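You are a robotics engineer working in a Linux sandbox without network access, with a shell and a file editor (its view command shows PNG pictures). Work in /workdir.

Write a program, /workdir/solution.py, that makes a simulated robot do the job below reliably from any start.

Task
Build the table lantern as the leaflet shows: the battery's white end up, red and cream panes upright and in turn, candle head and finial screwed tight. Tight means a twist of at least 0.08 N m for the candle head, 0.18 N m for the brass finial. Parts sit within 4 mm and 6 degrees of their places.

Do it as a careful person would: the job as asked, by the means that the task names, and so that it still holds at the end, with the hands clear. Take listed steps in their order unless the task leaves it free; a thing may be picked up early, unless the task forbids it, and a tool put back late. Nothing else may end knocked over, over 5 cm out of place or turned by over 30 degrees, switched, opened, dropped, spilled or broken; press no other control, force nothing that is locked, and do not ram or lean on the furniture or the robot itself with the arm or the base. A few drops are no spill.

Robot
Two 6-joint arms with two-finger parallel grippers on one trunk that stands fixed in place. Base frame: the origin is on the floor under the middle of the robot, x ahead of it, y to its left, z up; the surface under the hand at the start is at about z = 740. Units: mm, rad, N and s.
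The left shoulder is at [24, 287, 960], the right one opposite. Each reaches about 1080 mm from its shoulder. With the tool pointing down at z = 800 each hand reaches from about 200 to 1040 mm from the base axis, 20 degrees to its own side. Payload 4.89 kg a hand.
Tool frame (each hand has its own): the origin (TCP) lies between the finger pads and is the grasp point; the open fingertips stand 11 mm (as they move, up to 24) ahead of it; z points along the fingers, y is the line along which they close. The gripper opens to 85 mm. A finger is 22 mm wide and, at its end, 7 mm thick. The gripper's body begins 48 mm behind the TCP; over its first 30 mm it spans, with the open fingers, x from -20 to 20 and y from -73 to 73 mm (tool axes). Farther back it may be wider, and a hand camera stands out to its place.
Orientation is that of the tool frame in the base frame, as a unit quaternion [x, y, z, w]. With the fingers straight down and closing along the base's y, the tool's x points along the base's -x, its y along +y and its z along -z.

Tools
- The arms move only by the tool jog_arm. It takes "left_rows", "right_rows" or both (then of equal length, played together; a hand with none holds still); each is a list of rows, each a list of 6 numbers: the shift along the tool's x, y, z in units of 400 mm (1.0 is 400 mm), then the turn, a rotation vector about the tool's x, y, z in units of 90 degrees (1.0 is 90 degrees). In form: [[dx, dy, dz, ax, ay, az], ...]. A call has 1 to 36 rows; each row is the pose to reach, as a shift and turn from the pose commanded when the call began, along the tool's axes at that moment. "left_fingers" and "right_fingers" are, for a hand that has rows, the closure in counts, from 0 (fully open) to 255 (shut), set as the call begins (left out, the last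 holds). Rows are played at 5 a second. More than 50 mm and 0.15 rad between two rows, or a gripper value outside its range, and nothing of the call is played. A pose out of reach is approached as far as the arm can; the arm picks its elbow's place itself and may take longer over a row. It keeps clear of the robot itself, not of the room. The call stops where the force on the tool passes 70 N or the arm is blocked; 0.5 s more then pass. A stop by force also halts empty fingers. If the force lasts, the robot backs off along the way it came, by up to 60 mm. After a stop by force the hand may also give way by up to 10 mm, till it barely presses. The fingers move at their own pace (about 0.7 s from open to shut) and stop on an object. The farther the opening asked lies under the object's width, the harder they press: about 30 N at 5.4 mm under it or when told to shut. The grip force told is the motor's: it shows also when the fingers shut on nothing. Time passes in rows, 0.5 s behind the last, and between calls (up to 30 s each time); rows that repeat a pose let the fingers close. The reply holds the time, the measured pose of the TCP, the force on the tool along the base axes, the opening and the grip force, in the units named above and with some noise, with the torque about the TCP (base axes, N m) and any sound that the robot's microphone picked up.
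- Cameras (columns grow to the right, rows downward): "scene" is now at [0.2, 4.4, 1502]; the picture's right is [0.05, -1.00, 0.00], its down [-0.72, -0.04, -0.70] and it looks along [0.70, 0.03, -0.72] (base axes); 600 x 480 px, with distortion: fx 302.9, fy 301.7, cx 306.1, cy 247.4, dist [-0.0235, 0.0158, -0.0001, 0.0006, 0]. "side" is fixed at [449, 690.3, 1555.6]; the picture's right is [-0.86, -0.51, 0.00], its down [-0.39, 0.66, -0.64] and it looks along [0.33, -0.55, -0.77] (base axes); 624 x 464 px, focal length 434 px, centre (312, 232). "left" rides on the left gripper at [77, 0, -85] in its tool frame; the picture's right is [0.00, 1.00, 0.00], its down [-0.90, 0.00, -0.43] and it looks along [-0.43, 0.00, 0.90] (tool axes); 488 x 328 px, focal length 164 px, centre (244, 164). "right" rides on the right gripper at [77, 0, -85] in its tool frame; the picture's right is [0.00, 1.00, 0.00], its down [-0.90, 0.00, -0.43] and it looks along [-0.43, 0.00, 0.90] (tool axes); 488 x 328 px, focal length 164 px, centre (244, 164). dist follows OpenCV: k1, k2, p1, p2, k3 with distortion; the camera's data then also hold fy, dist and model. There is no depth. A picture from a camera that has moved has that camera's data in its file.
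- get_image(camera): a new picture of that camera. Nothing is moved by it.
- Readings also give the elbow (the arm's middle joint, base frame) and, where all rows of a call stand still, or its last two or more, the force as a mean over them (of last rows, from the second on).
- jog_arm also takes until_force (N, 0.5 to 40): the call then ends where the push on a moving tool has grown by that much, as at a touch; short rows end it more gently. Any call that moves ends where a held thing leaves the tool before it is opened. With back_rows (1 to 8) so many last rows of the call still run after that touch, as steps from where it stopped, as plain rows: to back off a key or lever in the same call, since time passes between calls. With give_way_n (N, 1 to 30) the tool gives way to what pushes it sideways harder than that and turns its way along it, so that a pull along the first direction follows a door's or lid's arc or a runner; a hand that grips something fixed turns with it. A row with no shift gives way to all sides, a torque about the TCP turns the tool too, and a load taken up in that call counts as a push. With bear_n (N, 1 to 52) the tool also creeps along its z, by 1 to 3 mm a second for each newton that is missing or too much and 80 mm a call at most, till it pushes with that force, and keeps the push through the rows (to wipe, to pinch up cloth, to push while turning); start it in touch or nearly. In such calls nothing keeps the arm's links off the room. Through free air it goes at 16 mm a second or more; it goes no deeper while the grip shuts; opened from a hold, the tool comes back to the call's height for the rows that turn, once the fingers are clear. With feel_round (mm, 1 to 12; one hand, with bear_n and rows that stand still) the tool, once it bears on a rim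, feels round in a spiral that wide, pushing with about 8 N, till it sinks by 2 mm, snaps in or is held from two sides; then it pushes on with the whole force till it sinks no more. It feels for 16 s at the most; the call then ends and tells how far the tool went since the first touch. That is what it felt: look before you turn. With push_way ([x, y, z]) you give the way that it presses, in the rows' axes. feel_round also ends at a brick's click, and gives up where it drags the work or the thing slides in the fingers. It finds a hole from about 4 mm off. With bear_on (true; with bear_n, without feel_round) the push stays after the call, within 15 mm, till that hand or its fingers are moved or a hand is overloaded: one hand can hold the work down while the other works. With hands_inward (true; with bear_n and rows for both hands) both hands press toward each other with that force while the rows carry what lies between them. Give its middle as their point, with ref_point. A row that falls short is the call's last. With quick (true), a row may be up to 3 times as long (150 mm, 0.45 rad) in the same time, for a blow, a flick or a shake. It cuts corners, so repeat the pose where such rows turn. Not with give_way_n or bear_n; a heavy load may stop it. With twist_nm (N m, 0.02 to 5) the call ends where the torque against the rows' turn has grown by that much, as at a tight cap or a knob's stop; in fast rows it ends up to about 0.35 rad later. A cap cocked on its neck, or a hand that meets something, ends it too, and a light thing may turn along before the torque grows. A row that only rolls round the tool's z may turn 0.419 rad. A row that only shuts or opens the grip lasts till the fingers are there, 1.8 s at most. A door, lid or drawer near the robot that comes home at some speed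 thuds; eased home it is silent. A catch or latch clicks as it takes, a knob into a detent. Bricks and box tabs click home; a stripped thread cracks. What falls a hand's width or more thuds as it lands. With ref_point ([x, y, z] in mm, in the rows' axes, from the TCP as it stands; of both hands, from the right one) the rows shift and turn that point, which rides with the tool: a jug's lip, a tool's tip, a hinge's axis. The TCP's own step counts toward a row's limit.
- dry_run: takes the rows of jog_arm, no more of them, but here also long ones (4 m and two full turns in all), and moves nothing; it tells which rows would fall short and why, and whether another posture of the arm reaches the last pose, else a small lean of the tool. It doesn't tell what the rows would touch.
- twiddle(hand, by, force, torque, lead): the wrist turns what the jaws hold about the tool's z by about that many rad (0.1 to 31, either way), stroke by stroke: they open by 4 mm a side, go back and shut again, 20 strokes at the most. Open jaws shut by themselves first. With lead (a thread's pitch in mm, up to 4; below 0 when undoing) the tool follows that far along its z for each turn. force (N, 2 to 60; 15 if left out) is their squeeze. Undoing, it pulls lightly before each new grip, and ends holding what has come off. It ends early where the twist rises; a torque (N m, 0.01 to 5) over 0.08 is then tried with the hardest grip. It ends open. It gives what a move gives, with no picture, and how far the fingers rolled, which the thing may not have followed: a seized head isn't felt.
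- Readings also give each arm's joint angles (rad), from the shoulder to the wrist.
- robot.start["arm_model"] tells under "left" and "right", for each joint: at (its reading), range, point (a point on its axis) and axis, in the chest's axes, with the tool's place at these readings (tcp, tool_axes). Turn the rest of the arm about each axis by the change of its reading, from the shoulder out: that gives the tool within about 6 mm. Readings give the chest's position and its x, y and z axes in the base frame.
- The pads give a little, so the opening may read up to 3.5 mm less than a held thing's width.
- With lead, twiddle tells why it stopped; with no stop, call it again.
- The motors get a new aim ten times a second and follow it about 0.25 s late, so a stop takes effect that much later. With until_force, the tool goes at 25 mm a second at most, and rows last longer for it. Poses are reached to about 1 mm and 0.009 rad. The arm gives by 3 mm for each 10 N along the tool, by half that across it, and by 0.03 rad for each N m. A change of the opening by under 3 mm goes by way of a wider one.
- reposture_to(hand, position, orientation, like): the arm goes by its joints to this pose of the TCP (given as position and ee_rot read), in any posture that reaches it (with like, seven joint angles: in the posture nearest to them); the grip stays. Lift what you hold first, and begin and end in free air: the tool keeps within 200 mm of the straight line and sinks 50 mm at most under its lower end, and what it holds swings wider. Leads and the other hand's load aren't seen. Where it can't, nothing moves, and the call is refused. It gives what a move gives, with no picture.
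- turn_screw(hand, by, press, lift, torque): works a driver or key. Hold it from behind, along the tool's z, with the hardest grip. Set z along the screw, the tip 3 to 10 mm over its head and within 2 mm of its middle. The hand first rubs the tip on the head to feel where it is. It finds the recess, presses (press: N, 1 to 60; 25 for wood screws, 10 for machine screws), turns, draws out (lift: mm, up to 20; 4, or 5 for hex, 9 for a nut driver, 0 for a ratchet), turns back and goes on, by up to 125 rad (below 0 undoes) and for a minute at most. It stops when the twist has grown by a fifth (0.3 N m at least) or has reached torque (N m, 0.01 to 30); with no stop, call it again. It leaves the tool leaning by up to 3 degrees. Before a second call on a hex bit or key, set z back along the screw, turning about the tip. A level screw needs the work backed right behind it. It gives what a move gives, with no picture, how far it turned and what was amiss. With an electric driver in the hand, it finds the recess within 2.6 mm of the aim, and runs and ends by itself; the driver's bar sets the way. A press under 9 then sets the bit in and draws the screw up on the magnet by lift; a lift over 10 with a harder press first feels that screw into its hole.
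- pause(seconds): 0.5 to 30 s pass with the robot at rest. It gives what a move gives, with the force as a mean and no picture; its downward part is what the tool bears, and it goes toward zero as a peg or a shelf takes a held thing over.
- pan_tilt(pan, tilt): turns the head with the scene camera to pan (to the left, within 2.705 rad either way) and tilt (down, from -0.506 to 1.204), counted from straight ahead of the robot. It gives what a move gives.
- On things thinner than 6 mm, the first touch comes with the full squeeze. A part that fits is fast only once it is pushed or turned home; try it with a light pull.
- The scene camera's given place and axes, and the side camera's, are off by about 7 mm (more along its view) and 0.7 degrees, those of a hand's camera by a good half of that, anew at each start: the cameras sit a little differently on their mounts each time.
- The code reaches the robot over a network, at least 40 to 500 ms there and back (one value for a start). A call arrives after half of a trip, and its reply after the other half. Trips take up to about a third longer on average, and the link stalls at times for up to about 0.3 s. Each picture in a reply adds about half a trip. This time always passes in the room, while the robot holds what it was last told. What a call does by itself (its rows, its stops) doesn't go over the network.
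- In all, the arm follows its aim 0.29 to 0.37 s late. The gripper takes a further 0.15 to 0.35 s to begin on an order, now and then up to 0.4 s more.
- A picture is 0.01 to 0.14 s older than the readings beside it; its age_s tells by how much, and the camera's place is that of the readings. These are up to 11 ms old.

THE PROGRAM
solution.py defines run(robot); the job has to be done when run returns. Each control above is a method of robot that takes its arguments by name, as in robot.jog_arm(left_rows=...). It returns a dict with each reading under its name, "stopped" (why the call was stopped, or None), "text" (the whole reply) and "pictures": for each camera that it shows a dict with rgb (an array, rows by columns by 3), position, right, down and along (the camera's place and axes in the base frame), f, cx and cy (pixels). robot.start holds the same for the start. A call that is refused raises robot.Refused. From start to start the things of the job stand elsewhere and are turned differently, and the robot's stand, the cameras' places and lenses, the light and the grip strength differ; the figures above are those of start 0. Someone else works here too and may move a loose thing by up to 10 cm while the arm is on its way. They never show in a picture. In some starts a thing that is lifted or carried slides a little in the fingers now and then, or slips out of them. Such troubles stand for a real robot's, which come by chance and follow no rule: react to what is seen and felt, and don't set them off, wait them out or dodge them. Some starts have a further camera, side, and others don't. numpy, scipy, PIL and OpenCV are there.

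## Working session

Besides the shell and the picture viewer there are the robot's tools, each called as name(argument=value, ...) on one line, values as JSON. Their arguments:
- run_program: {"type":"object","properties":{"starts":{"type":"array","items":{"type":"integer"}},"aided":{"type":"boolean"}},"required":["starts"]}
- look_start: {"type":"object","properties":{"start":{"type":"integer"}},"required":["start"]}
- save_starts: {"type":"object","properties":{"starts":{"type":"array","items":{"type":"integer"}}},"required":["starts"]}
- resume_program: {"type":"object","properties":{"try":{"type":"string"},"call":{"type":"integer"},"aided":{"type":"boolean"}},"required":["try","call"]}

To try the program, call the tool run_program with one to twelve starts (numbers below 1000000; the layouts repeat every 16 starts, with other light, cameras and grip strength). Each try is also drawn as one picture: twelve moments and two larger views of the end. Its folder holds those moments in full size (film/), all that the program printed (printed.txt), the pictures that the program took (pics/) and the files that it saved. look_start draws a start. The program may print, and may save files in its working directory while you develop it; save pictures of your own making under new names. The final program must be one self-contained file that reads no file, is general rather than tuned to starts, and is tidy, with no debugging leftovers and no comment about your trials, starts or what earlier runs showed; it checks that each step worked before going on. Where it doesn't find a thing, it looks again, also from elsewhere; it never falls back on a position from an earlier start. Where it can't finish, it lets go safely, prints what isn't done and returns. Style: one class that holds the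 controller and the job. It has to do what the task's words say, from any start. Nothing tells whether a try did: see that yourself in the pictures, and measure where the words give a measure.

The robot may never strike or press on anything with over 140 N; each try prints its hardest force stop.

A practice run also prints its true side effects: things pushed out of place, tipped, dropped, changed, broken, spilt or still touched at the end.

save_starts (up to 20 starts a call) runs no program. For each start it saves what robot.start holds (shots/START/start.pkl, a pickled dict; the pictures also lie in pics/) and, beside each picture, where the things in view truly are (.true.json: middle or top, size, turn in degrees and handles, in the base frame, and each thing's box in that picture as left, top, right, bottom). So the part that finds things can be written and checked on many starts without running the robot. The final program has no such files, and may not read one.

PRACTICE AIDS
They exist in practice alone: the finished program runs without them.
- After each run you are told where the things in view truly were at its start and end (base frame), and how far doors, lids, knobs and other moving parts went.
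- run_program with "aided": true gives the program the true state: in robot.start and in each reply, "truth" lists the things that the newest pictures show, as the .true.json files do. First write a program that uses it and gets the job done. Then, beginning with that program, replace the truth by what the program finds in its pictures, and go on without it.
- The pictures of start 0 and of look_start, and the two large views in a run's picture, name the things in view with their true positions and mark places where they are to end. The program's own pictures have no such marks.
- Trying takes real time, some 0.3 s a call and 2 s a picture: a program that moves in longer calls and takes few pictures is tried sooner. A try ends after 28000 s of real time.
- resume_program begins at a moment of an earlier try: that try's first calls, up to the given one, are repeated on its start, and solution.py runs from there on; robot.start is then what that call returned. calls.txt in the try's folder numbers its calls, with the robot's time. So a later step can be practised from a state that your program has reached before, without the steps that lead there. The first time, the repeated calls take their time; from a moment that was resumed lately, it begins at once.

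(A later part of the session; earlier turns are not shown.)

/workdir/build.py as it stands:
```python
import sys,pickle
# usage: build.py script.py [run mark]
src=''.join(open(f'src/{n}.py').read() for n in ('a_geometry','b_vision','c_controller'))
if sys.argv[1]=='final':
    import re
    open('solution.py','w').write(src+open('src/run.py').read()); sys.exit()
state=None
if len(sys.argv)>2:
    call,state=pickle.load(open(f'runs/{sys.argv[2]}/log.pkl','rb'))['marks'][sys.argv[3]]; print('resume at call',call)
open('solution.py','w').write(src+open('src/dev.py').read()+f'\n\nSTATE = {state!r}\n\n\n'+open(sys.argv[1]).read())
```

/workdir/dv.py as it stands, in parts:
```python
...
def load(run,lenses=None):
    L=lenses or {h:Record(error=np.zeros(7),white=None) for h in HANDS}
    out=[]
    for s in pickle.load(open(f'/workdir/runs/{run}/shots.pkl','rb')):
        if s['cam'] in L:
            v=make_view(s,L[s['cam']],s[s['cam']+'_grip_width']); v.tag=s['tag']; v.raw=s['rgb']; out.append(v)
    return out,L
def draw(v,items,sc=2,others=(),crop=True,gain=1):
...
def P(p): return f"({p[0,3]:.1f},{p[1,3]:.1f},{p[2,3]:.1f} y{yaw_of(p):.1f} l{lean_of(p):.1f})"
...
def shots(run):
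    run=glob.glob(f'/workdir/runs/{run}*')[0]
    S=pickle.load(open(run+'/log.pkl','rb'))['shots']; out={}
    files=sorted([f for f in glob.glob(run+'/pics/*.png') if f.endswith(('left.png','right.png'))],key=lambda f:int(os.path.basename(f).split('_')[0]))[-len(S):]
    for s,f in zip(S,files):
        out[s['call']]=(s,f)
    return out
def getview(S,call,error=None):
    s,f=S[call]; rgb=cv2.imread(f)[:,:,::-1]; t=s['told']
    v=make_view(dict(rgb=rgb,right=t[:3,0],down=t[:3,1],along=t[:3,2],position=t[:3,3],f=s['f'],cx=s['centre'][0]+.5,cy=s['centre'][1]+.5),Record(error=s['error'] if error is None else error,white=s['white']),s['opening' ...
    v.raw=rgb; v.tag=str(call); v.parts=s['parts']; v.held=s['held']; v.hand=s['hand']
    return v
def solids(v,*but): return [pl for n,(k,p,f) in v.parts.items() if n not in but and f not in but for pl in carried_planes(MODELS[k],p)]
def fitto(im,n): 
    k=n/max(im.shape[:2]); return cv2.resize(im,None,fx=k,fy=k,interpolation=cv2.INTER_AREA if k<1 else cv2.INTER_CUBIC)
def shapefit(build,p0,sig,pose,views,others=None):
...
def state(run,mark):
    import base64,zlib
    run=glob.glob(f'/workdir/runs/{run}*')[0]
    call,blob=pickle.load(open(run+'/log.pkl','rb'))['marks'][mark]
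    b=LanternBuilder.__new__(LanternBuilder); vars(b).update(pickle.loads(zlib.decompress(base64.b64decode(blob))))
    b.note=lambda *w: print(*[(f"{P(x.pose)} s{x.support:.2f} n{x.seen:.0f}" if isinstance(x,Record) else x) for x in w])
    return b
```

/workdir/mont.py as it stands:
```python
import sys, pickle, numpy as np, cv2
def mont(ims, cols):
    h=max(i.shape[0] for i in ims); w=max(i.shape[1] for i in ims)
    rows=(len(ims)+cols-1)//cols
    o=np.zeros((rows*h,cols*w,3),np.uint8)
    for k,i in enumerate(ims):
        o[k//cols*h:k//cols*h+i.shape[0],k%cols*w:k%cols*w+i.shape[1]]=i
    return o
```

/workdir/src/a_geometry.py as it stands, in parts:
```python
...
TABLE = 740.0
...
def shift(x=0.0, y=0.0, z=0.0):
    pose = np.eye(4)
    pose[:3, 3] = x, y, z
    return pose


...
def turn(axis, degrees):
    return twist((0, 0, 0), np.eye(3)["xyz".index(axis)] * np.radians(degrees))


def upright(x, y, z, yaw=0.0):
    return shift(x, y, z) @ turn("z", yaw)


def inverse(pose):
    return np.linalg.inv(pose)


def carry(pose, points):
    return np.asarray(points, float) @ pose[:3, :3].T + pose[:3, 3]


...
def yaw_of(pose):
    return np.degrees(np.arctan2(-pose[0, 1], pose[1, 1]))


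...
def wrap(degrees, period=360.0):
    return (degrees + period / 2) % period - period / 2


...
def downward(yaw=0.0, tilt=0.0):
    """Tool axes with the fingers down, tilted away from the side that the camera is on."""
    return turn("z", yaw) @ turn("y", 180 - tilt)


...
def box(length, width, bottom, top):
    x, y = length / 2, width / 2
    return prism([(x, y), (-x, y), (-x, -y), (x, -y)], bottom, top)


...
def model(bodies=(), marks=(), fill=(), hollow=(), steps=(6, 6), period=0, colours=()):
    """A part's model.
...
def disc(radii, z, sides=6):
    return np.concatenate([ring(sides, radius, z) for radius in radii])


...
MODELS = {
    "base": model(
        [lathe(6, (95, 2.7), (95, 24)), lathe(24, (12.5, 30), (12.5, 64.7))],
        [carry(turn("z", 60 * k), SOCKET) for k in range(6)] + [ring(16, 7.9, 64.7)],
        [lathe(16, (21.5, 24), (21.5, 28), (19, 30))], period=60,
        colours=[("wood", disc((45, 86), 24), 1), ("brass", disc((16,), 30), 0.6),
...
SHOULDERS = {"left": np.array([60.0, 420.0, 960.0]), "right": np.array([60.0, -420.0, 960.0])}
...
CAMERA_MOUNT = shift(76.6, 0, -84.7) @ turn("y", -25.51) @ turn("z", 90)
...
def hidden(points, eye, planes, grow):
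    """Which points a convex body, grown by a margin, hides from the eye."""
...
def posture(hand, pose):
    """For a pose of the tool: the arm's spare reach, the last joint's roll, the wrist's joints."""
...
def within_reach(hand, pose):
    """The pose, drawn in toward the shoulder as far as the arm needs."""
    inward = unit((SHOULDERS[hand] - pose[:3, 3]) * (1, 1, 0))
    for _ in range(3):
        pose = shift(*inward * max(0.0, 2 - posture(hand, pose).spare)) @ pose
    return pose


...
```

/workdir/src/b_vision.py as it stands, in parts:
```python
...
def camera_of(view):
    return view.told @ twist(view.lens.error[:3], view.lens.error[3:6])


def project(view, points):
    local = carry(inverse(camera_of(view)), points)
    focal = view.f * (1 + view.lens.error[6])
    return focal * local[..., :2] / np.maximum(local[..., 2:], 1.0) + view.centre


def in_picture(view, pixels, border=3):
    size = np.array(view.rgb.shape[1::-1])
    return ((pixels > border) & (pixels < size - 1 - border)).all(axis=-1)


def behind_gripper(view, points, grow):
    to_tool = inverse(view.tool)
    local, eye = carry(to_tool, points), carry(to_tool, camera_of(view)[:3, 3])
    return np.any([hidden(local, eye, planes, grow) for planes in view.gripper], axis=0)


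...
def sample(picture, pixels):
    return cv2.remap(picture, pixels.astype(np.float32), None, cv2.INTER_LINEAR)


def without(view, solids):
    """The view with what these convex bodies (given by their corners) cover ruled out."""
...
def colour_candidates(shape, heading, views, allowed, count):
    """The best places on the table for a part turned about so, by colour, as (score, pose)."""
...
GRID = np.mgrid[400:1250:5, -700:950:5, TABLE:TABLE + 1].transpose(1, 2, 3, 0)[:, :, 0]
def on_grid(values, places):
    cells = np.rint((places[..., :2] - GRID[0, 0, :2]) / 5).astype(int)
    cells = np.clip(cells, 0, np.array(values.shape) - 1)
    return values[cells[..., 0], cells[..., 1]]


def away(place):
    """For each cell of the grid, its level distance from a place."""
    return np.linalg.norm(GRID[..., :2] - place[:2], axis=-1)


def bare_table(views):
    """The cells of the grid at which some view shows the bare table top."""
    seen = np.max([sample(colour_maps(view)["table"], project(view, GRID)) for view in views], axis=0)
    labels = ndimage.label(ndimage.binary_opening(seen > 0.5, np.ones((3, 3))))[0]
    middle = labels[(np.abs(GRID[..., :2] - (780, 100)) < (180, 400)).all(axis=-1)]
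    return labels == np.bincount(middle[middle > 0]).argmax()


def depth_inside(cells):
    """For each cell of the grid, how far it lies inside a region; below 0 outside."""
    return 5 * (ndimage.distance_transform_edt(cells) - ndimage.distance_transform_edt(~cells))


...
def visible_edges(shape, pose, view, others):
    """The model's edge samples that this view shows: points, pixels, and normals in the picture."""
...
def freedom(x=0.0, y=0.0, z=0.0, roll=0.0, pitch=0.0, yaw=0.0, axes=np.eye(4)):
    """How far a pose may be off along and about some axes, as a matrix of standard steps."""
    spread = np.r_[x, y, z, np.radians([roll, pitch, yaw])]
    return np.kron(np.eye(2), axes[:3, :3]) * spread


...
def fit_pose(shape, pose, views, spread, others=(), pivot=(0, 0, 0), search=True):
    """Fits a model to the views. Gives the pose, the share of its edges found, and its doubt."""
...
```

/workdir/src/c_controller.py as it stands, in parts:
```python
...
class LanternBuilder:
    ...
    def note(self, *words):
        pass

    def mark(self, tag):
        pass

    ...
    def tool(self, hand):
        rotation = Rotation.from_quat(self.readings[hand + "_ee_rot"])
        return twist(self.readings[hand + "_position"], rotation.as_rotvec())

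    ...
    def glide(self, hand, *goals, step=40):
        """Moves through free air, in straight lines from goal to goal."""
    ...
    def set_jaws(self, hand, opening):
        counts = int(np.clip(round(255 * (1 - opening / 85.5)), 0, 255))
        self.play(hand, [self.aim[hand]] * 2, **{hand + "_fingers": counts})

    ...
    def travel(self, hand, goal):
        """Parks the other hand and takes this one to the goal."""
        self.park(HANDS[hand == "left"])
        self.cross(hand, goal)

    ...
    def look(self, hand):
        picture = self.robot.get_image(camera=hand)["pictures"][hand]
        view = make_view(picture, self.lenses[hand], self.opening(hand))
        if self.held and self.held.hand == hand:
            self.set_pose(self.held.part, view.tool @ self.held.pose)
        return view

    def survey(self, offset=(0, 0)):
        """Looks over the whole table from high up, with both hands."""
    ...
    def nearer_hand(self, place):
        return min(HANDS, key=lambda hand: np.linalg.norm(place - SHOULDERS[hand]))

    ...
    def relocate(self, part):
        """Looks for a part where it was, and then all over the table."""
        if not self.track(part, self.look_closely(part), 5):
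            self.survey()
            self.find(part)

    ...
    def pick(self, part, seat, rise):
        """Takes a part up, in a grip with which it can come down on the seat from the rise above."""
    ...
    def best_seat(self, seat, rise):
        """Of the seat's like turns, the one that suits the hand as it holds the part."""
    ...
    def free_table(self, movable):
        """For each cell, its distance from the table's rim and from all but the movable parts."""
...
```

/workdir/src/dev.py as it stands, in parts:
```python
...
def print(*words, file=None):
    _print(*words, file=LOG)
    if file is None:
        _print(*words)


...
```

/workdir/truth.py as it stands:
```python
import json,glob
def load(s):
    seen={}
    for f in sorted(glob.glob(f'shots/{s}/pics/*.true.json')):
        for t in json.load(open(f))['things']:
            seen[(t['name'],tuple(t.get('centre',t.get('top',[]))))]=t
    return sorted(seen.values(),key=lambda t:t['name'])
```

```bash
cd /workdir; cat > t15.py <<'E'
from dv import *
S=shots('022_start22'); best={}
for c in S:
    v=getview(S,c)
    eye=camera_of(v)[:3,3]
    for n,(k,p,f) in v.parts.items():
        if k!='pane' or f is None: continue
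        face=carry(p,[(x,0,z) for x in (-28,0,28) for z in (2,30,60,90,123)])
        cov=np.any([hidden(face,eye,pl,0) for pl in solids(v,n)],axis=0)
        px=project(v,face); ok=in_picture(v,px)&~cov&~behind_gripper(v,face,1)
        area=cv2.contourArea(cv2.convexHull(px.astype(np.float32)))
        side=np.sign((eye-p[:3,3])@p[:3,1])
        sc=ok.mean()**4*area
        if sc>best.get((n,side),(0,))[0]: best[n,side]=(sc,c,p)
ims=[]
for (n,side),(sc,c,p) in sorted(best.items(),key=lambda e:e[0]):
    v=getview(S,c); g=np.mgrid[125:0:-.33,-30:30:.33]; pts=np.dstack([g[1],0*g[0]+2*side,g[0]])
    im=sample(np.ascontiguousarray(v.raw[:,:,::-1]),project(v,carry(p,pts))); im=(im*1.5).clip(0,255).astype(np.uint8); cv2.putText(im,f'{n} {side:.0f}',(3,14),0,.5,(0,255,255),1); ims.append(im)
cv2.imwrite('v/a.png',mont(ims,6))
E
python3 t15.py
```

```text
(no output)
```

View /workdir/v/a.png

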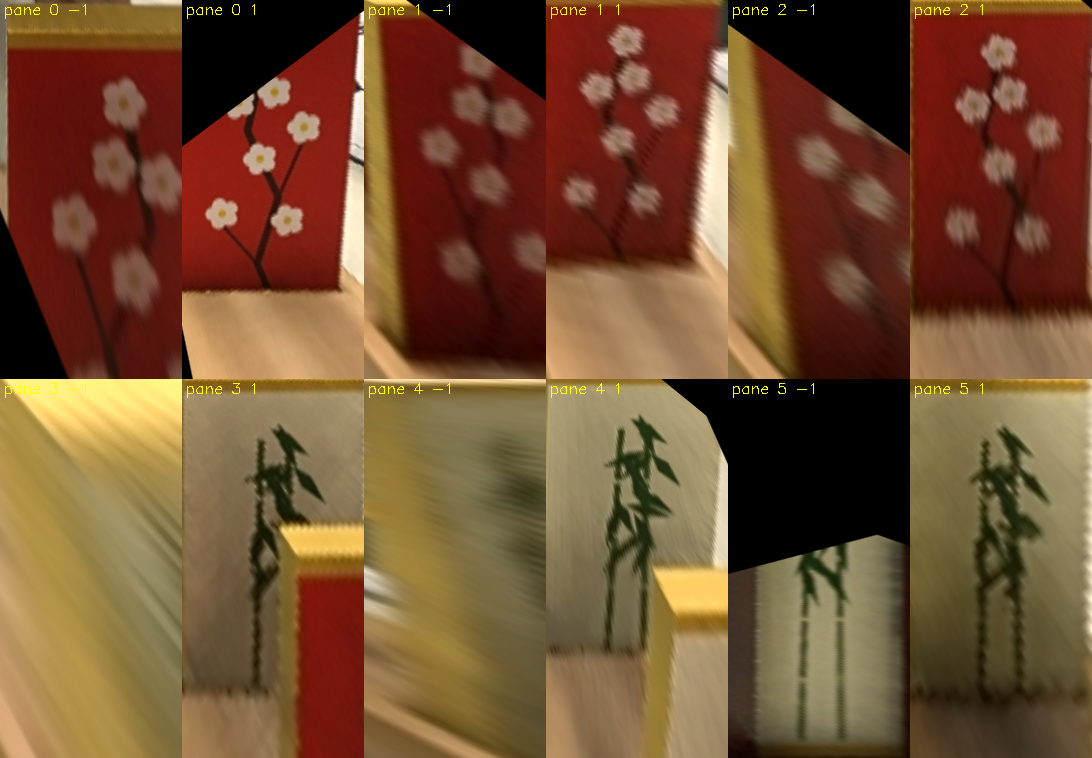

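```bash
cd /workdir; grep -h SEATED runs/022*/log.txt | python3 -c "
import sys,re,collections
d=collections.defaultdict(list)
for l in sys.stdin:
    m=re.search(r'SEATED (.*?) \(.* s(\S+) n(\d+) \[(.*)\]',l)
    if m: d[m[1]].append((float(m[2]),int(m[3]),max(abs(float(x)) for x in m[4].split())))
for k,v in d.items(): print(k,len(v),sorted(x[0] for x in v)[:6],min(x[1] for x in v),sorted(x[2] for x in v)[-3:])
"; python3 - <<'E'
from dv import *
S=shots('022_start22'); c=sorted(S)
names={}
for k in c:
    for t in S[k][0]['truth'] or []: names[t['name']]=t
for n,t in names.items(): print(t)
E
```

```text
battery 7 [0.86, 0.86, 0.87, 0.87, 0.91, 0.92] 30 [0.81, 0.98, 1.03]
candle head 7 [0.86, 0.87, 0.87, 0.92, 0.95, 0.96] 35 [0.25, 0.52, 0.92]
chimney 6 [0.86, 0.87, 0.89, 0.9, 0.91, 0.93] 57 [1.2, 1.3, 1.4]
post 28 [0.8, 0.81, 0.85, 0.85, 0.86, 0.88] 56 [0.74, 0.76, 0.81]
pane 24 [0.81, 0.85, 0.85, 0.85, 0.85, 0.86] 70 [0.92, 1.0, 1.21]
crown 3 [0.93, 0.95, 0.97] 97 [0.24, 0.35, 0.36]
roof 3 [0.94, 0.95, 0.98] 118 [1.46, 1.6, 1.83]
finial 3 [0.85, 0.87, 0.92] 66 [0.39, 0.44, 0.55]
{'name': 'lantern base', 'centre': [674.0, -4.0, 772.0], 'size': [190.0, 165.0, 65.0], 'yaw': -154.0, 'tilt': 0, 'foot_top_z': [740.0, 805.0]}
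{'name': 'lantern post', 'centre': [616.0, 35.0, 821.0], 'size': [19.0, 26.0, 142.0], 'yaw': 146.0, 'tilt': 0, 'foot_top_z': [750.0, 892.0]}
{'name': 'red lantern pane', 'centre': [640.0, -56.0, 829.0], 'size': [60.0, 4.0, 125.0], 'yaw': -34.0, 'tilt': 1, 'foot_top_z': [766.0, 891.0]}
{'name': 'cream lantern pane', 'centre': [702.0, -60.0, 829.0], 'size': [60.0, 4.0, 125.0], 'yaw': 26.0, 'tilt': 0, 'foot_top_z': [766.0, 891.0]}
{'name': 'blue battery', 'centre': [675.0, -4.0, 797.0], 'size': [14.0, 14.0, 49.0], 'yaw': 137.0, 'tilt': 0, 'foot_top_z': [773.0, 822.0]}
{'name': 'frosted chimney', 'centre': [674.0, -4.0, 816.0], 'size': [53.0, 53.0, 100.0], 'yaw': -117.0, 'tilt': 0, 'foot_top_z': [766.0, 866.0]}
{'name': 'lantern crown', 'centre': [674.0, -4.0, 921.0], 'size': [186.0, 161.0, 78.0], 'yaw': -156.0, 'tilt': 0, 'foot_top_z': [882.0, 960.0]}
```

```bash
cd /workdir; cat > t16.py <<'E'
from dv import *
import truth
for s in range(16):
    T=truth.load(s)
    print(s,sorted(set(t.get('tilt') for t in T)),[(t['centre'],t['tilt']) for t in T if 'batt' in t['name']][:1], [t['centre'][:2] for t in T if 'crown' in t['name']][:1])
b=state('022_start20','found'); S=shots('022_start20')
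shape=model([box(50,50,0,25)],period=90,colours=[("pine",box(34,34,25,25)[0],1),("pine",disc((55,),10,10),-1)])
views=[getview(S,c,b.lenses[S[c][0]['hand']].error) for c in sorted(S)[:5]]
corners=[carry(o.pose,s) for o in b.parts.values() for s in MODELS[o.kind].solids]
c=colour_candidates(shape,0,[without(v,corners) for v in views],lambda p:on_grid(depth_inside(ndimage.binary_fill_holes(b.bare)),p)>-10,3)
for s,p in c: print(s,P(p))
pose=c[0][1]
allv=[getview(S,c,b.lenses[S[c][0]['hand']].error) for c in sorted(S)]
allv=[v for v in allv if len(visible_edges(shape,pose,v,solids(v)).points)>25 and np.linalg.norm(camera_of(v)[:3,3]-pose[:3,3])<420]
print(len(allv))
pose=fit_pose(shape,pose,allv,freedom(5,5,yaw=15)).pose
sh,pose=shapefit(lambda p:model([box(p[0],p[1],0,p[2])],period=90),[50,50,25],[10,10,10],pose,allv,solids)
sh,pose=shapefit(lambda p:model([box(p[0],p[1],0,p[2])],period=90),[48,48,20],[10,10,10],pose,allv,solids)
cv2.imwrite('v/a.png',mont([fitto(draw(v,[(sh,pose)],6),250) for v in allv[:8]],4))
E
python3 t16.py
```

```text
0 [0, 2] [([986.0, 448.0, 764.0], 0)] [[652.0, 408.0]]
1 [0, 2] [([749.0, 432.0, 764.0], 0)] [[603.0, 286.0]]
2 [0, 2] [([596.0, 182.0, 764.0], 0)] [[706.0, 383.0]]
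3 [0, 2] [([845.0, 522.0, 764.0], 0)] [[644.0, 329.0]]
4 [0, 2] [([913.0, 692.0, 764.0], 0)] [[651.0, 502.0]]
5 [0, 2] [([577.0, 452.0, 764.0], 0)] [[701.0, 504.0]]
6 [0, 2] [([865.0, 646.0, 764.0], 0)] [[627.0, 489.0]]
7 [0, 2] [([762.0, 592.0, 764.0], 0)] [[633.0, 340.0]]
8 [0, 2] [([1021.0, 486.0, 764.0], 0)] [[695.0, 436.0]]
9 [0, 2] [([758.0, 464.0, 764.0], 0)] [[639.0, 454.0]]
10 [0, 2] [([780.0, 495.0, 764.0], 0)] [[593.0, 301.0]]
11 [0, 2] [([731.0, 525.0, 764.0], 0)] [[724.0, 297.0]]
12 [0, 2] [([832.0, 378.0, 764.0], 0)] [[598.0, 465.0]]
13 [0, 2] [([968.0, 458.0, 764.0], 0)] [[677.0, 403.0]]
14 [0, 2] [([677.0, 555.0, 764.0], 0)] [[728.0, 363.0]]
15 [0, 2] [([634.0, 534.0, 764.0], 0)] [[665.0, 382.0]]
1.0 (736.1,657.2,740.0 y-0.0 l0.0)
0.94420296 (547.5,-30.7,740.0 y16.5 l0.0)
0.88437104 (837.7,-80.8,740.0 y-4.5 l0.0)
1
[52.41 52.69 25.19] [1.29 0.65 1.95] (736.6,654.9,740.0 y0.2 l0.0) [0.22]
[52.36 52.73 25.03] [1.31 0.65 1.96] (736.6,654.9,740.0 y0.2 l0.0) [0.22]
```

```bash
cd /workdir; cat > s6.py <<'E'
def script(b):
    free = b.free_table([])
    left = away(SHOULDERS["left"]); right = away(SHOULDERS["right"])
    spots = []
    for name in ("post 0", "pane 0", "pane 5", "chimney", "candle head", "battery", "finial"):
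        part = b.parts[name]
        cost = -np.minimum(free, 90) + 5 * np.maximum(np.minimum(left, right) - 760, 0)
        spot = GRID.reshape(-1, 3)[cost.argmin()]
        free = np.minimum(free, away(spot) - 70)
        b.note("spot", name, spot, cost.min())
        try:
            if part.frame is None:
                b.relocate(part)
            b.pick(part, upright(*spot), 40)
        except RuntimeError as e:
            print(name, e); b.held = None; continue
        hand = b.held.hand
        place = b.best_seat(upright(*spot), 40)
        goal = shift(z=25) @ place @ inverse(b.held.pose)
        b.travel(hand, goal)
        axis = "x" if part.kind == "pane" else "y"
        mid = goal @ b.held.pose @ shift(z=MODELS[part.kind].height / 4)
        goal = shift(z=15) @ mid @ turn(axis, 50 if part.kind == "finial" else 35) @ inverse(mid) @ goal
        try:
            b.glide(hand, within_reach(hand, goal))
        except RuntimeError as e:
            print(name, e)
        b.held = None
        b.set_jaws(hand, 85)
        b.glide(hand, within_reach(hand, shift(*goal[:2, 3], TABLE + 230) @ downward(yaw_of(goal))))
        part.pose = upright(2000, 0, 0)
        spots.append((name, spot))
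    for name, spot in spots:
        hand = b.nearer_hand(spot)
        heading = posture(hand, shift(*spot) @ downward()).heading
        for yaw in (-100, 0, 100):
            pose = shift(*spot[:2], TABLE + 200) @ downward(heading + yaw) @ shift(x=30)
            b.travel(hand, within_reach(hand, pose))
            b.look(hand)
            b.note("view", name, yaw)
    b.survey()
    b.mark("end")
E
python3 build.py s6.py 022_start22 cal
```

```text
resume at call 141
```

resume_program(try="022_start22", call=141, aided=true)

```text
start 22: the program ran to its end; ended at 943 s after 230 calls; force stops 0; side effects: lantern finial on the floor; picture: runs/023_start22/film.png
truly, at the start (base frame, mm): lantern base middle [829.0, 259.0, 772.0], turned -102.0 degrees; lantern post middle [818.0, 562.0, 817.0], turned 175.0 degrees; red lantern pane middle [828.0, 103.0, 808.0], turned 21.0 degrees; lantern post middle [813.0, 493.0, 817.0], turned 175.0 degrees; cream lantern pane middle [866.0, 5.0, 808.0], turned 21.0 degrees; lantern post middle [807.0, 423.0, 817.0], turned 175.0 degrees; red lantern pane middle [841.0, 71.0, 808.0], turned 21.0 degrees; lantern post middle [872.0, 558.0, 817.0], turned 175.0 degrees; cream lantern pane middle [878.0, -27.0, 808.0], turned 21.0 degrees; lantern post middle [867.0, 488.0, 817.0], turned 175.0 degrees; red lantern pane middle [853.0, 38.0, 808.0], turned 21.0 degrees; lantern post middle [861.0, 419.0, 817.0], turned 175.0 degrees; cream lantern pane middle [891.0, -60.0, 808.0], turned 21.0 degrees; blue battery middle [865.0, 646.0, 764.0], turned 111.0 degrees; frosted chimney middle [653.0, 135.0, 790.0], turned -112.0 degrees; lantern crown middle [627.0, 489.0, 779.0], turned -89.0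 degrees
truly, at the end (base frame, mm): lantern base middle [675.0, -6.0, 772.0], turned -146.0 degrees; lantern post middle [818.0, 562.0, 817.0], turned 175.0 degrees; red lantern pane middle [720.0, 176.0, 742.0], turned -1.0 degrees; lantern post middle [813.0, 493.0, 817.0], turned 175.0 degrees; cream lantern pane middle [866.0, 5.0, 808.0], turned 21.0 degrees; lantern post middle [704.0, 716.0, 748.0], turned -87.0 degrees; red lantern pane middle [841.0, 71.0, 808.0], turned 21.0 degrees; lantern post middle [872.0, 558.0, 817.0], turned 175.0 degrees; cream lantern pane middle [878.0, -27.0, 808.0], turned 21.0 degrees; lantern post middle [867.0, 488.0, 817.0], turned 175.0 degrees; red lantern pane middle [853.0, 38.0, 808.0], turned 21.0 degrees; lantern post middle [861.0, 419.0, 817.0], turned 175.0 degrees; cream lantern pane middle [700.0, 319.0, 742.0], turned -34.0 degrees; blue battery middle [584.0, 179.0, 764.0], turned 174.0 degrees; frosted chimney middle [687.0, 795.0, 790.0], turned -54.0 degrees; lantern crown middle [627.0, 489.0, 779.0], turned -89.0 degrees
chimney the left arm was stopped: stopped in row 5 (left hand): the arm was blocked (forearm on something outside); the commanded pose is now the measured one
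DONE 371 cpu 153
```

```bash
cd /workdir; grep -E "spot|view|heard|blocked" runs/023_start22/log.txt | cut -c1-170; cat > t14.py <<'E'
from dv import *
S=shots(sys.argv[1]); ims=[]
for c in map(int,sys.argv[2:]):
    v=getview(S,c); im=v.raw[:,:,::-1].copy(); cv2.putText(im,str(c),(3,14),0,.5,(0,255,255),1); ims.append(im)
cv2.imwrite('v/a.png',mont(ims,3))
E
python3 t14.py 023 $(grep view runs/023_start22/log.txt | awk -F'[][]' 'NR%3==2{print $2}') $(python3 -c "
from dv import *
print(*sorted(shots('023'))[-5:-3])")
```

```text
[141] spot post 0 [625. 710. 740.] -90.0
[166] spot pane 0 [720. 230. 740.] -90.0
[187] spot pane 5 [720. 370. 740.] -70.0
[207] spot chimney [705. 820. 740.] -65.0
[227]     < jog_arm the left forearm leant on something, up to 106 N | hardest press of base, trunk or arm so far: 43 N | stops so far: 1 | stopped in row 5 (left hand): 
chimney the left arm was stopped: stopped in row 5 (left hand): the arm was blocked (forearm on something outside); the commanded pose is now the measured one
[229] spot candle head [ 810. -320.  740.] -65.0
[253] spot battery [585. 180. 740.] -55.0
[277] spot finial [ 585. -115.  740.] -54.083269131959845
[302]     < jog_arm heard: thud, thud | hardest press of base, trunk or arm so far: 43 N | stops so far: 1
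[306] view post 0 -100
[308] view post 0 0
[310] view post 0 100
[313] view pane 0 -100
[315] view pane 0 0
[317] view pane 0 100
[320] view pane 5 -100
[322] view pane 5 0
[324] view pane 5 100
[327] view chimney -100
[329] view chimney 0
[331] view chimney 100
[336] view candle head -100
[338] view candle head 0
[340] view candle head 100
[345] view battery -100
[347] view battery 0
[349] view battery 100
[354] view finial -100
[356] view finial 0
[358] view finial 100
```

View /workdir/v/a.png

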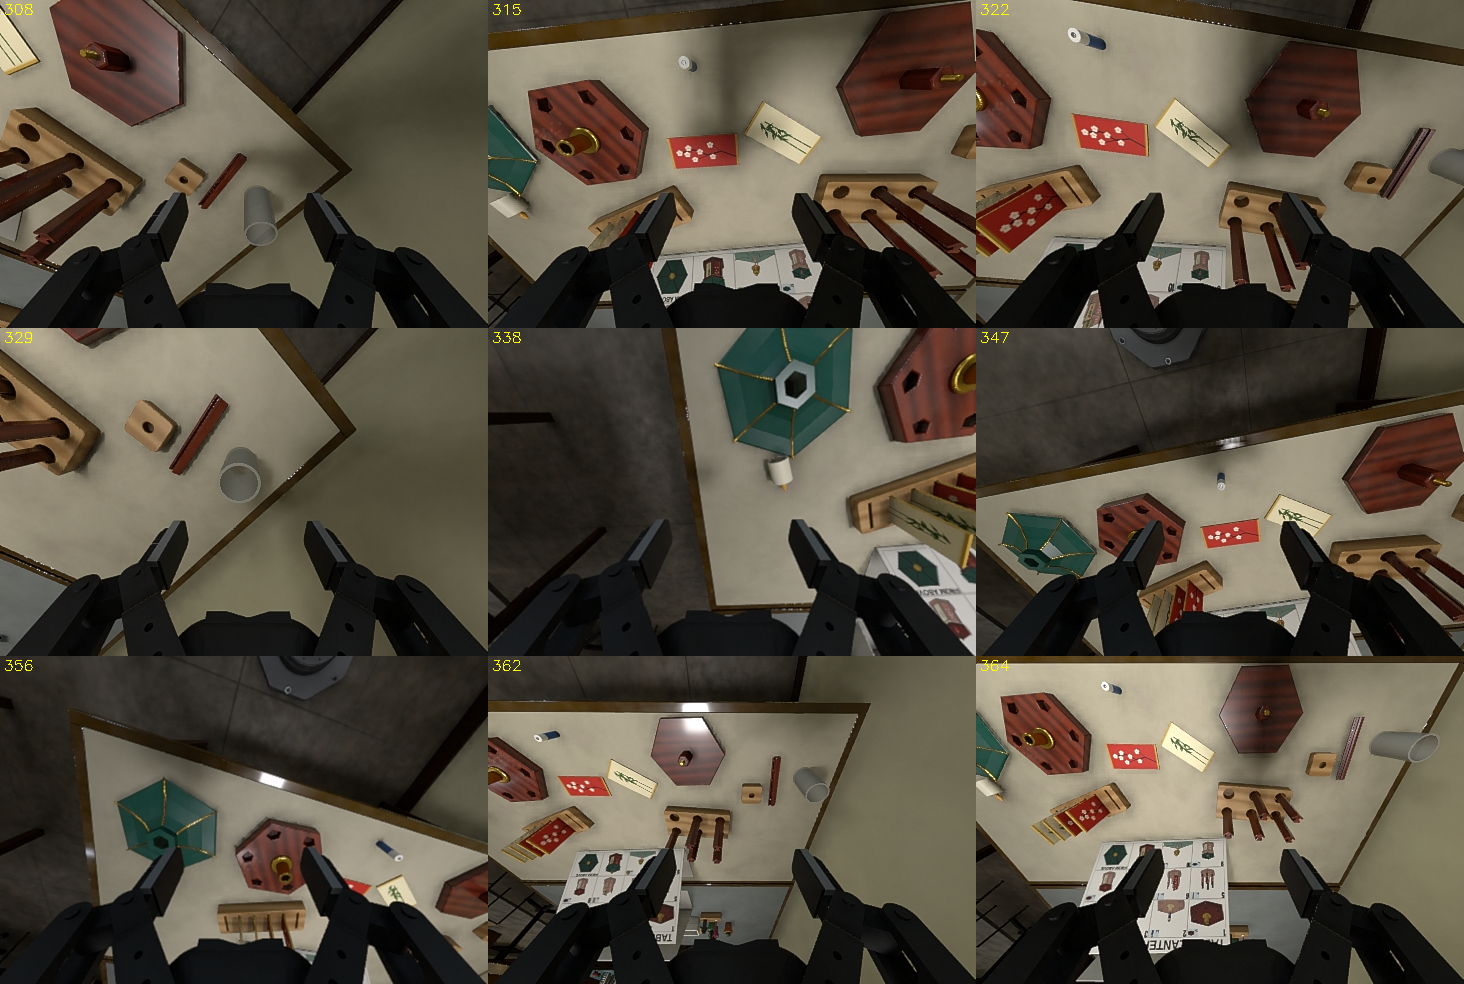

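```bash
cd /workdir; cat > t17.py <<'E'
from dv import *
ims=[]
for r in ['021_start17','021_start18']+[f'022_start{k}' for k in range(19,27)]:
    b=state(r,'found'); S=shots(r)
    views=[getview(S,c,np.zeros(7)) for c in sorted(S)[:5]]
    bare=bare_table(views)
    ys=[GRID[0,np.flatnonzero(row).max(),1] for row in bare if row.sum()>40]; y0=[GRID[0,np.flatnonzero(row).min(),1] for row in bare if row.sum()>40]
    print(r,np.percentile(ys,[25,50,75]),np.percentile(y0,[25,50,75]),max(p.pose[1,3] for p in b.parts.values()))
    v=views[0]; top=sample(np.ascontiguousarray(v.raw[:,:,::-1]),project(v,GRID))
    top[bare]=top[bare]*[.6,1,.6]
    ims.append(cv2.resize(top[::-1,::-1],None,fx=1.5,fy=1.5))
cv2.imwrite('v/a.png',mont(ims,3))
E
python3 t17.py
```

```text
021_start17 [945. 945. 945.] [-585. -585. -580.] 432.4572628109911
021_start18 [945. 945. 945.] [-490. -490. -485.] 508.9383938365898
022_start19 [945. 945. 945.] [-540. -540. -530.] 521.6195360483579
022_start20 [945. 945. 945.] [-385. -385. -380.] 692.2911867308039
022_start21 [945. 945. 945.] [-380. -380. -380.] 615.6553937984877
022_start22 [945. 945. 945.] [-380. -380. -380.] 645.966800924614
022_start23 [735. 735. 735.] [-545. -540. -540.] 592.4124708701456
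022_start24 [945. 945. 945.] [-445. -440. -440.] 514.7113356625514
022_start25 [945. 945. 945.] [-440. -435. -435.] 525.5672959442767
022_start26 [685. 690. 690.] [-590.   -590.   -588.75] 495.6079002960658
```

View /workdir/v/a.png

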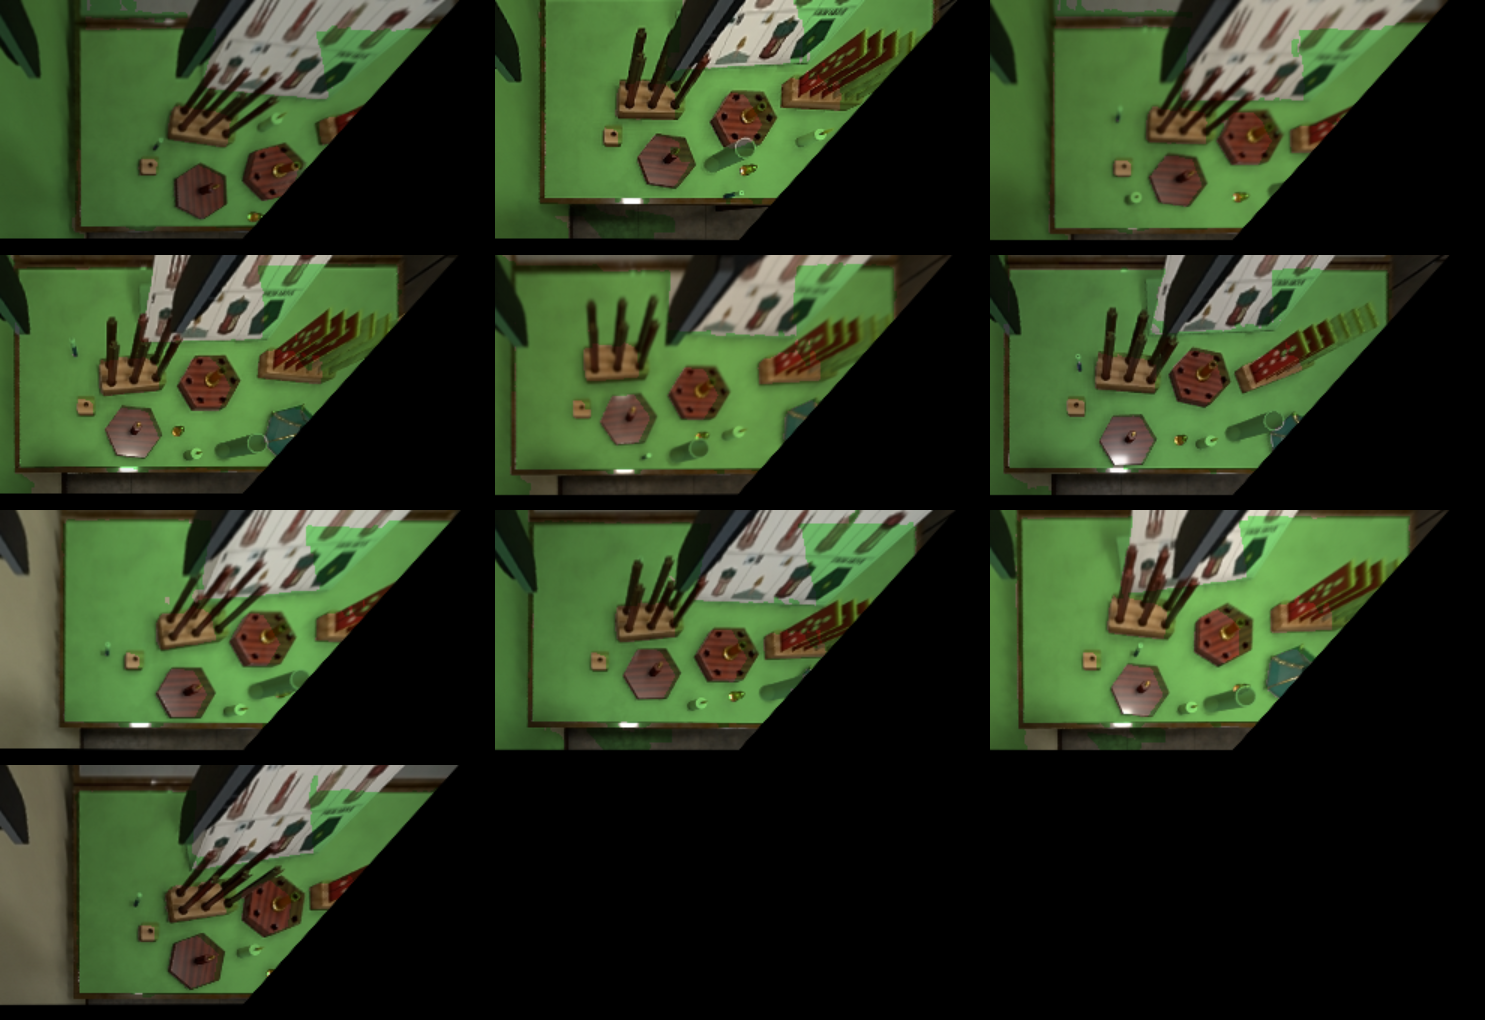

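```bash
cd /workdir; python3 - <<'E'
from dv import *
S=shots('022_start23')
for c in sorted(S):
    if 400<c<460 or 535<c<550:
        T=S[c][0]['truth']; v=getview(S,c)
        b=[t for t in T if 'base' in t['name']]; held=v.held and v.tool@v.held[2]
        p=min([t for t in T if 'pane' in t['name']],key=lambda t:np.linalg.norm(np.array(t['centre'])-carry(v.tool,(0,0,50))))
        print(c,[(t['centre'],t['yaw']) for t in b],p['centre'],p['yaw'],p['tilt'],held is not None and carry(held,(0,0,62.5)),P(v.tool),posture(v.hand,v.tool).spare.round())
E
sed -n 418,432p runs/022_start23/calls.txt | tr '\n' ';'
```

```text
406 [([689.0, 30.0, 772.0], -87.0)] [845.0, -107.0, 814.0] -2.0 2 [ 844.77 -105.26  836.46] (844.7,-103.5,892.6 y-1.9 l177.9) 36.0
409 [([689.0, 30.0, 772.0], -87.0)] [753.0, 36.0, 962.0] 93.0 0 [752.95  35.57 984.56] (752.9,35.5,1040.6 y93.1 l179.4) 10.0
415 [([689.0, 30.0, 772.0], -87.0)] [753.0, 35.0, 829.0] 94.0 1 [753.52  35.05 851.55] (753.5,35.0,907.5 y93.6 l179.4) 55.0
418 [([689.0, 30.0, 772.0], -87.0)] [818.0, -76.0, 959.0] 94.0 0 [817.98 -76.38 981.7 ] (818.0,-76.4,1037.5 y93.6 l179.4) 9.0
420 [([689.0, 30.0, 772.0], -87.0)] [751.0, 38.0, 961.0] 94.0 3 [752.01  34.91 984.21] (752.0,33.5,1039.5 y93.9 l177.6) 19.0
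431 [([716.0, 44.0, 788.0], -69.0)] [756.0, 79.0, 899.0] 100.0 65 [757.42  32.8  884.01] (755.8,31.1,939.2 y93.0 l176.6) 60.0
441 [([707.0, 70.0, 772.0], -70.0)] [751.0, 82.0, 889.0] 109.0 83 [754.66  31.9  857.1 ] (753.9,30.7,912.4 y93.2 l177.3) 66.0
449 [([707.0, 70.0, 772.0], -70.0)] [759.0, 120.0, 901.0] -70.0 137 [768.68  94.73 823.51] (769.5,92.8,878.8 y110.4 l176.7) 21.0
456 [([707.0, 70.0, 772.0], -70.0)] [757.0, 120.0, 897.0] -70.0 136 [767.49  93.71 820.04] (767.8,92.3,875.4 y110.4 l177.4) 23.0
538 [([707.0, 70.0, 772.0], -70.0)] [601.0, 35.0, 1052.0] -69.0 129 [611.85   4.27 981.03] (612.8,3.1,1036.4 y110.4 l177.4) 135.0
540 [([707.0, 70.0, 772.0], -70.0)] [728.0, 105.0, 1057.0] -70.0 129 [739.98  74.86 986.07] (740.4,73.8,1041.5 y109.9 l177.7) 2.0
545 [([707.0, 70.0, 772.0], -70.0)] [758.0, 119.0, 915.0] -70.0 137 [767.45  93.56 839.41] (768.2,92.2,894.8 y110.0 l177.3) 17.0
548 [([707.0, 70.0, 772.0], -70.0)] [766.0, 91.0, 829.0] -70.0 180 False (766.7,93.1,944.9 y110.0 l177.3) 5.0
418 1180.7 s get_image;419 1185.5 s jog_arm;420 1186.0 s get_image;421 1189.2 s jog_arm;422 1190.4 s jog_arm;423 1191.6 s jog_arm;424 1192.7 s jog_arm;425 1193.9 s jog_arm;426 1195.1 s jog_arm;427 1196.4 s jog_arm;428 1197.6 s jog_arm;429 1198.9 s jog_arm;430 1203.9 s jog_arm;431 1204.3 s get_image;432 1210.3 s jog_arm;
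```

```bash
cd /workdir; cat > t18.py <<'E'
from dv import *
ims=[]
for run,calls in (('022_start23',(406,409,418,449,456)),('022_start22',(418,440)),('022_start19',(428,431)),('022_start26',(472,))):
    S=shots(run)
    for c in calls:
        v=getview(S,c); im=cv2.resize(v.raw[110:240,226:262,::-1],None,fx=4,fy=7,interpolation=cv2.INTER_CUBIC); im=(im*1.4).clip(0,255).astype(np.uint8)
        p=v.tool@v.held[2]
        for q in project(v,carry(p,[(30,0,125),(-30,0,125),(30,0,0),(-30,0,0)])):
            y=int((q[1]-110+.5)*7); cv2.line(im,(0,y),(25,y),(0,255,0),2)
        cv2.putText(im,str(c),(3,14),0,.5,(0,255,255),1); ims.append(im)
cv2.imwrite('v/a.png',np.hstack(ims))
# errors of believed held pose against the truth
for run in sorted(glob.glob('runs/02[12]_*')):
    S=shots(os.path.basename(run)); out=[]
    for c in sorted(S):
        s=S[c][0]
        if not s['held'] or not s['truth']: continue
        n,hand,hp=s['held']; kind=s['parts'][n][0]; tool=s['told']@inverse(CAMERA_MOUNT)
        mid=carry(tool@hp,(0,0,MODELS[kind].height/2)); T=[t for t in s['truth'] if kind in t['name']]
        if not T: continue
        t=min(T,key=lambda t:np.linalg.norm(t['centre']-mid)); e=t['centre']-mid
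        if np.abs(e).max()>2.5: out.append(f"{c}:{kind}{e.round().astype(int)}")
    print(run,*out[:14])
E
python3 t18.py
```

```text
runs/021_start17 67:base[4 2 0] 384:pane[-1  0 -6]
runs/021_start18
runs/022_start19 228:chimney[ 0  1 -7] 428:pane[-3  0  0] 431:pane[-1  3  4] 436:pane[-2  2  3] 464:pane[ 0  0 -3]
runs/022_start20
runs/022_start21
runs/022_start22
runs/022_start23 304:post[ 0 -1 -4] 348:post[ 0 -3 -1] 406:pane[  0  -2 -22] 409:pane[  0   0 -23] 415:pane[ -1   0 -23] 418:pane[  0   0 -23] 420:pane[ -1   3 -23] 431:pane[-1 46 15] 441:pane[-4 50 32] 449:pane[-10  25  77] 456:pane[-10  26  77] 467:pane[-10  26  77] 471:pane[-11  29  74] 473:pane[-10  30  73]
runs/022_start24
runs/022_start25 252:post[  2   0 -10]
runs/022_start26 314:post[ 2  0 -4] 321:post[ 2  0 -3] 450:pane[ 0  1 -6] 496:crown[ 3 -1  0]
```

View /workdir/v/a.png

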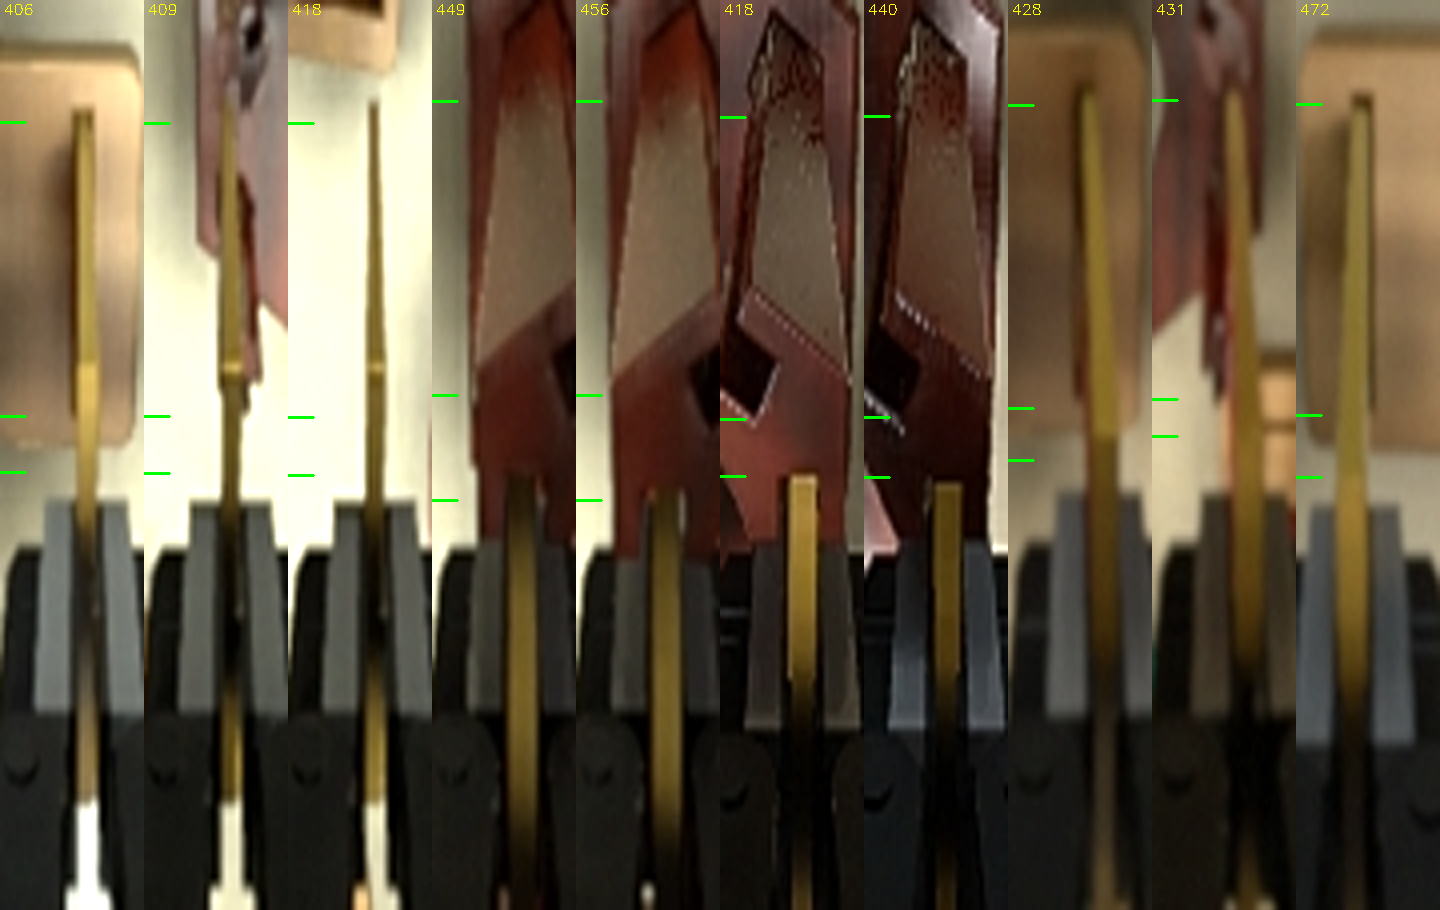

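```bash
cd /workdir; cat > t19.py <<'E'
from dv import *
for run in ('022_start19','022_start22','022_start23'):
    S=shots(run)
    for c in sorted(S)[-3:]:
        v=getview(S,c); T=S[c][0]['truth']
        f=fit_pose(MODELS['roof'],v.parts['roof'][1],[v],freedom(2,2,1,.3,.3,4),solids(v,'roof'))
        print(run,c,P(f.pose),round(f.support,2),round(wrap(yaw_of(f.pose),60),1),[(t['name'][8:],t['centre'],wrap(t['yaw'],60)) for t in T if t['name'] in('lantern base','lantern crown')])
    print([l[:150] for l in open(f'runs/{run}/log.txt') if 'twiddle' in l][-4:])
E
python3 t19.py
```

```text
022_start19 659 (673.3,47.7,901.7 y-87.2 l0.1) 0.98 -27.2 [('base', [671.0, 50.0, 772.0], -27.0), ('crown', [673.0, 49.0, 921.0], -27.0)]
022_start19 665 (673.6,47.7,901.8 y-87.3 l0.1) 0.99 -27.3 [('base', [671.0, 50.0, 772.0], -27.0), ('crown', [674.0, 49.0, 921.0], -27.0)]
022_start19 671 (671.5,48.3,901.8 y-89.8 l0.2) 0.96 -29.8 [('base', [671.0, 50.0, 772.0], -27.0), ('crown', [672.0, 50.0, 921.0], -30.0)]
['[667]     < twiddle fingers rolled: 15.708 | strokes: 6\n', '[667]   twiddle [ -1.     1.89 238.2 ]\n', '[668]     < twiddle fingers rolled: 4.398 | strokes: 4 | stopped: the twist at the wrist rose to the torque asked for\n', '[668]   twiddle [ -0.8    2.29 237.9 ]\n']
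022_start22 633 (673.7,-2.6,901.6 y26.2 l0.0) 0.97 26.2 [('base', [674.0, -4.0, 772.0], 26.0), ('crown', [675.0, -4.0, 921.0], 26.0)]
022_start22 637 (673.5,-1.3,901.7 y26.3 l0.1) 0.96 26.3 [('base', [674.0, -4.0, 772.0], 26.0), ('crown', [675.0, -2.0, 921.0], 26.0)]
022_start22 643 (673.3,-3.1,901.7 y23.8 l0.0) 0.98 23.8 [('base', [674.0, -4.0, 772.0], 26.0), ('crown', [674.0, -4.0, 921.0], 24.0)]
['[639]     < twiddle fingers rolled: 15.708 | strokes: 6\n', '[639]   twiddle [  0.23  -0.73 239.2 ]\n', '[640]     < twiddle fingers rolled: 4.171 | strokes: 4 | stopped: the twist at the wrist rose to the torque asked for\n', '[640]   twiddle [  0.23  -1.93 238.7 ]\n']
022_start23 753 (708.3,71.5,901.5 y-10.1 l0.2) 0.95 -10.1 [('base', [707.0, 70.0, 772.0], -10.0), ('crown', [708.0, 71.0, 921.0], -10.0)]
022_start23 757 (708.8,71.1,901.6 y-10.2 l0.1) 0.95 -10.2 [('base', [707.0, 70.0, 772.0], -10.0), ('crown', [709.0, 70.0, 921.0], -10.0)]
022_start23 763 (707.6,70.8,901.7 y-11.2 l0.1) 0.97 -11.2 [('base', [707.0, 70.0, 772.0], -10.0), ('crown', [708.0, 70.0, 921.0], -11.0)]
['[759]     < twiddle fingers rolled: 15.708 | strokes: 6\n', '[759]   twiddle [ -0.04  -2.42 240.5 ]\n', '[760]     < twiddle fingers rolled: 3.997 | strokes: 5 | stopped: the twist at the wrist rose to the torque asked for\n', '[760]   twiddle [  0.96  -2.52 239.5 ]\n']
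```

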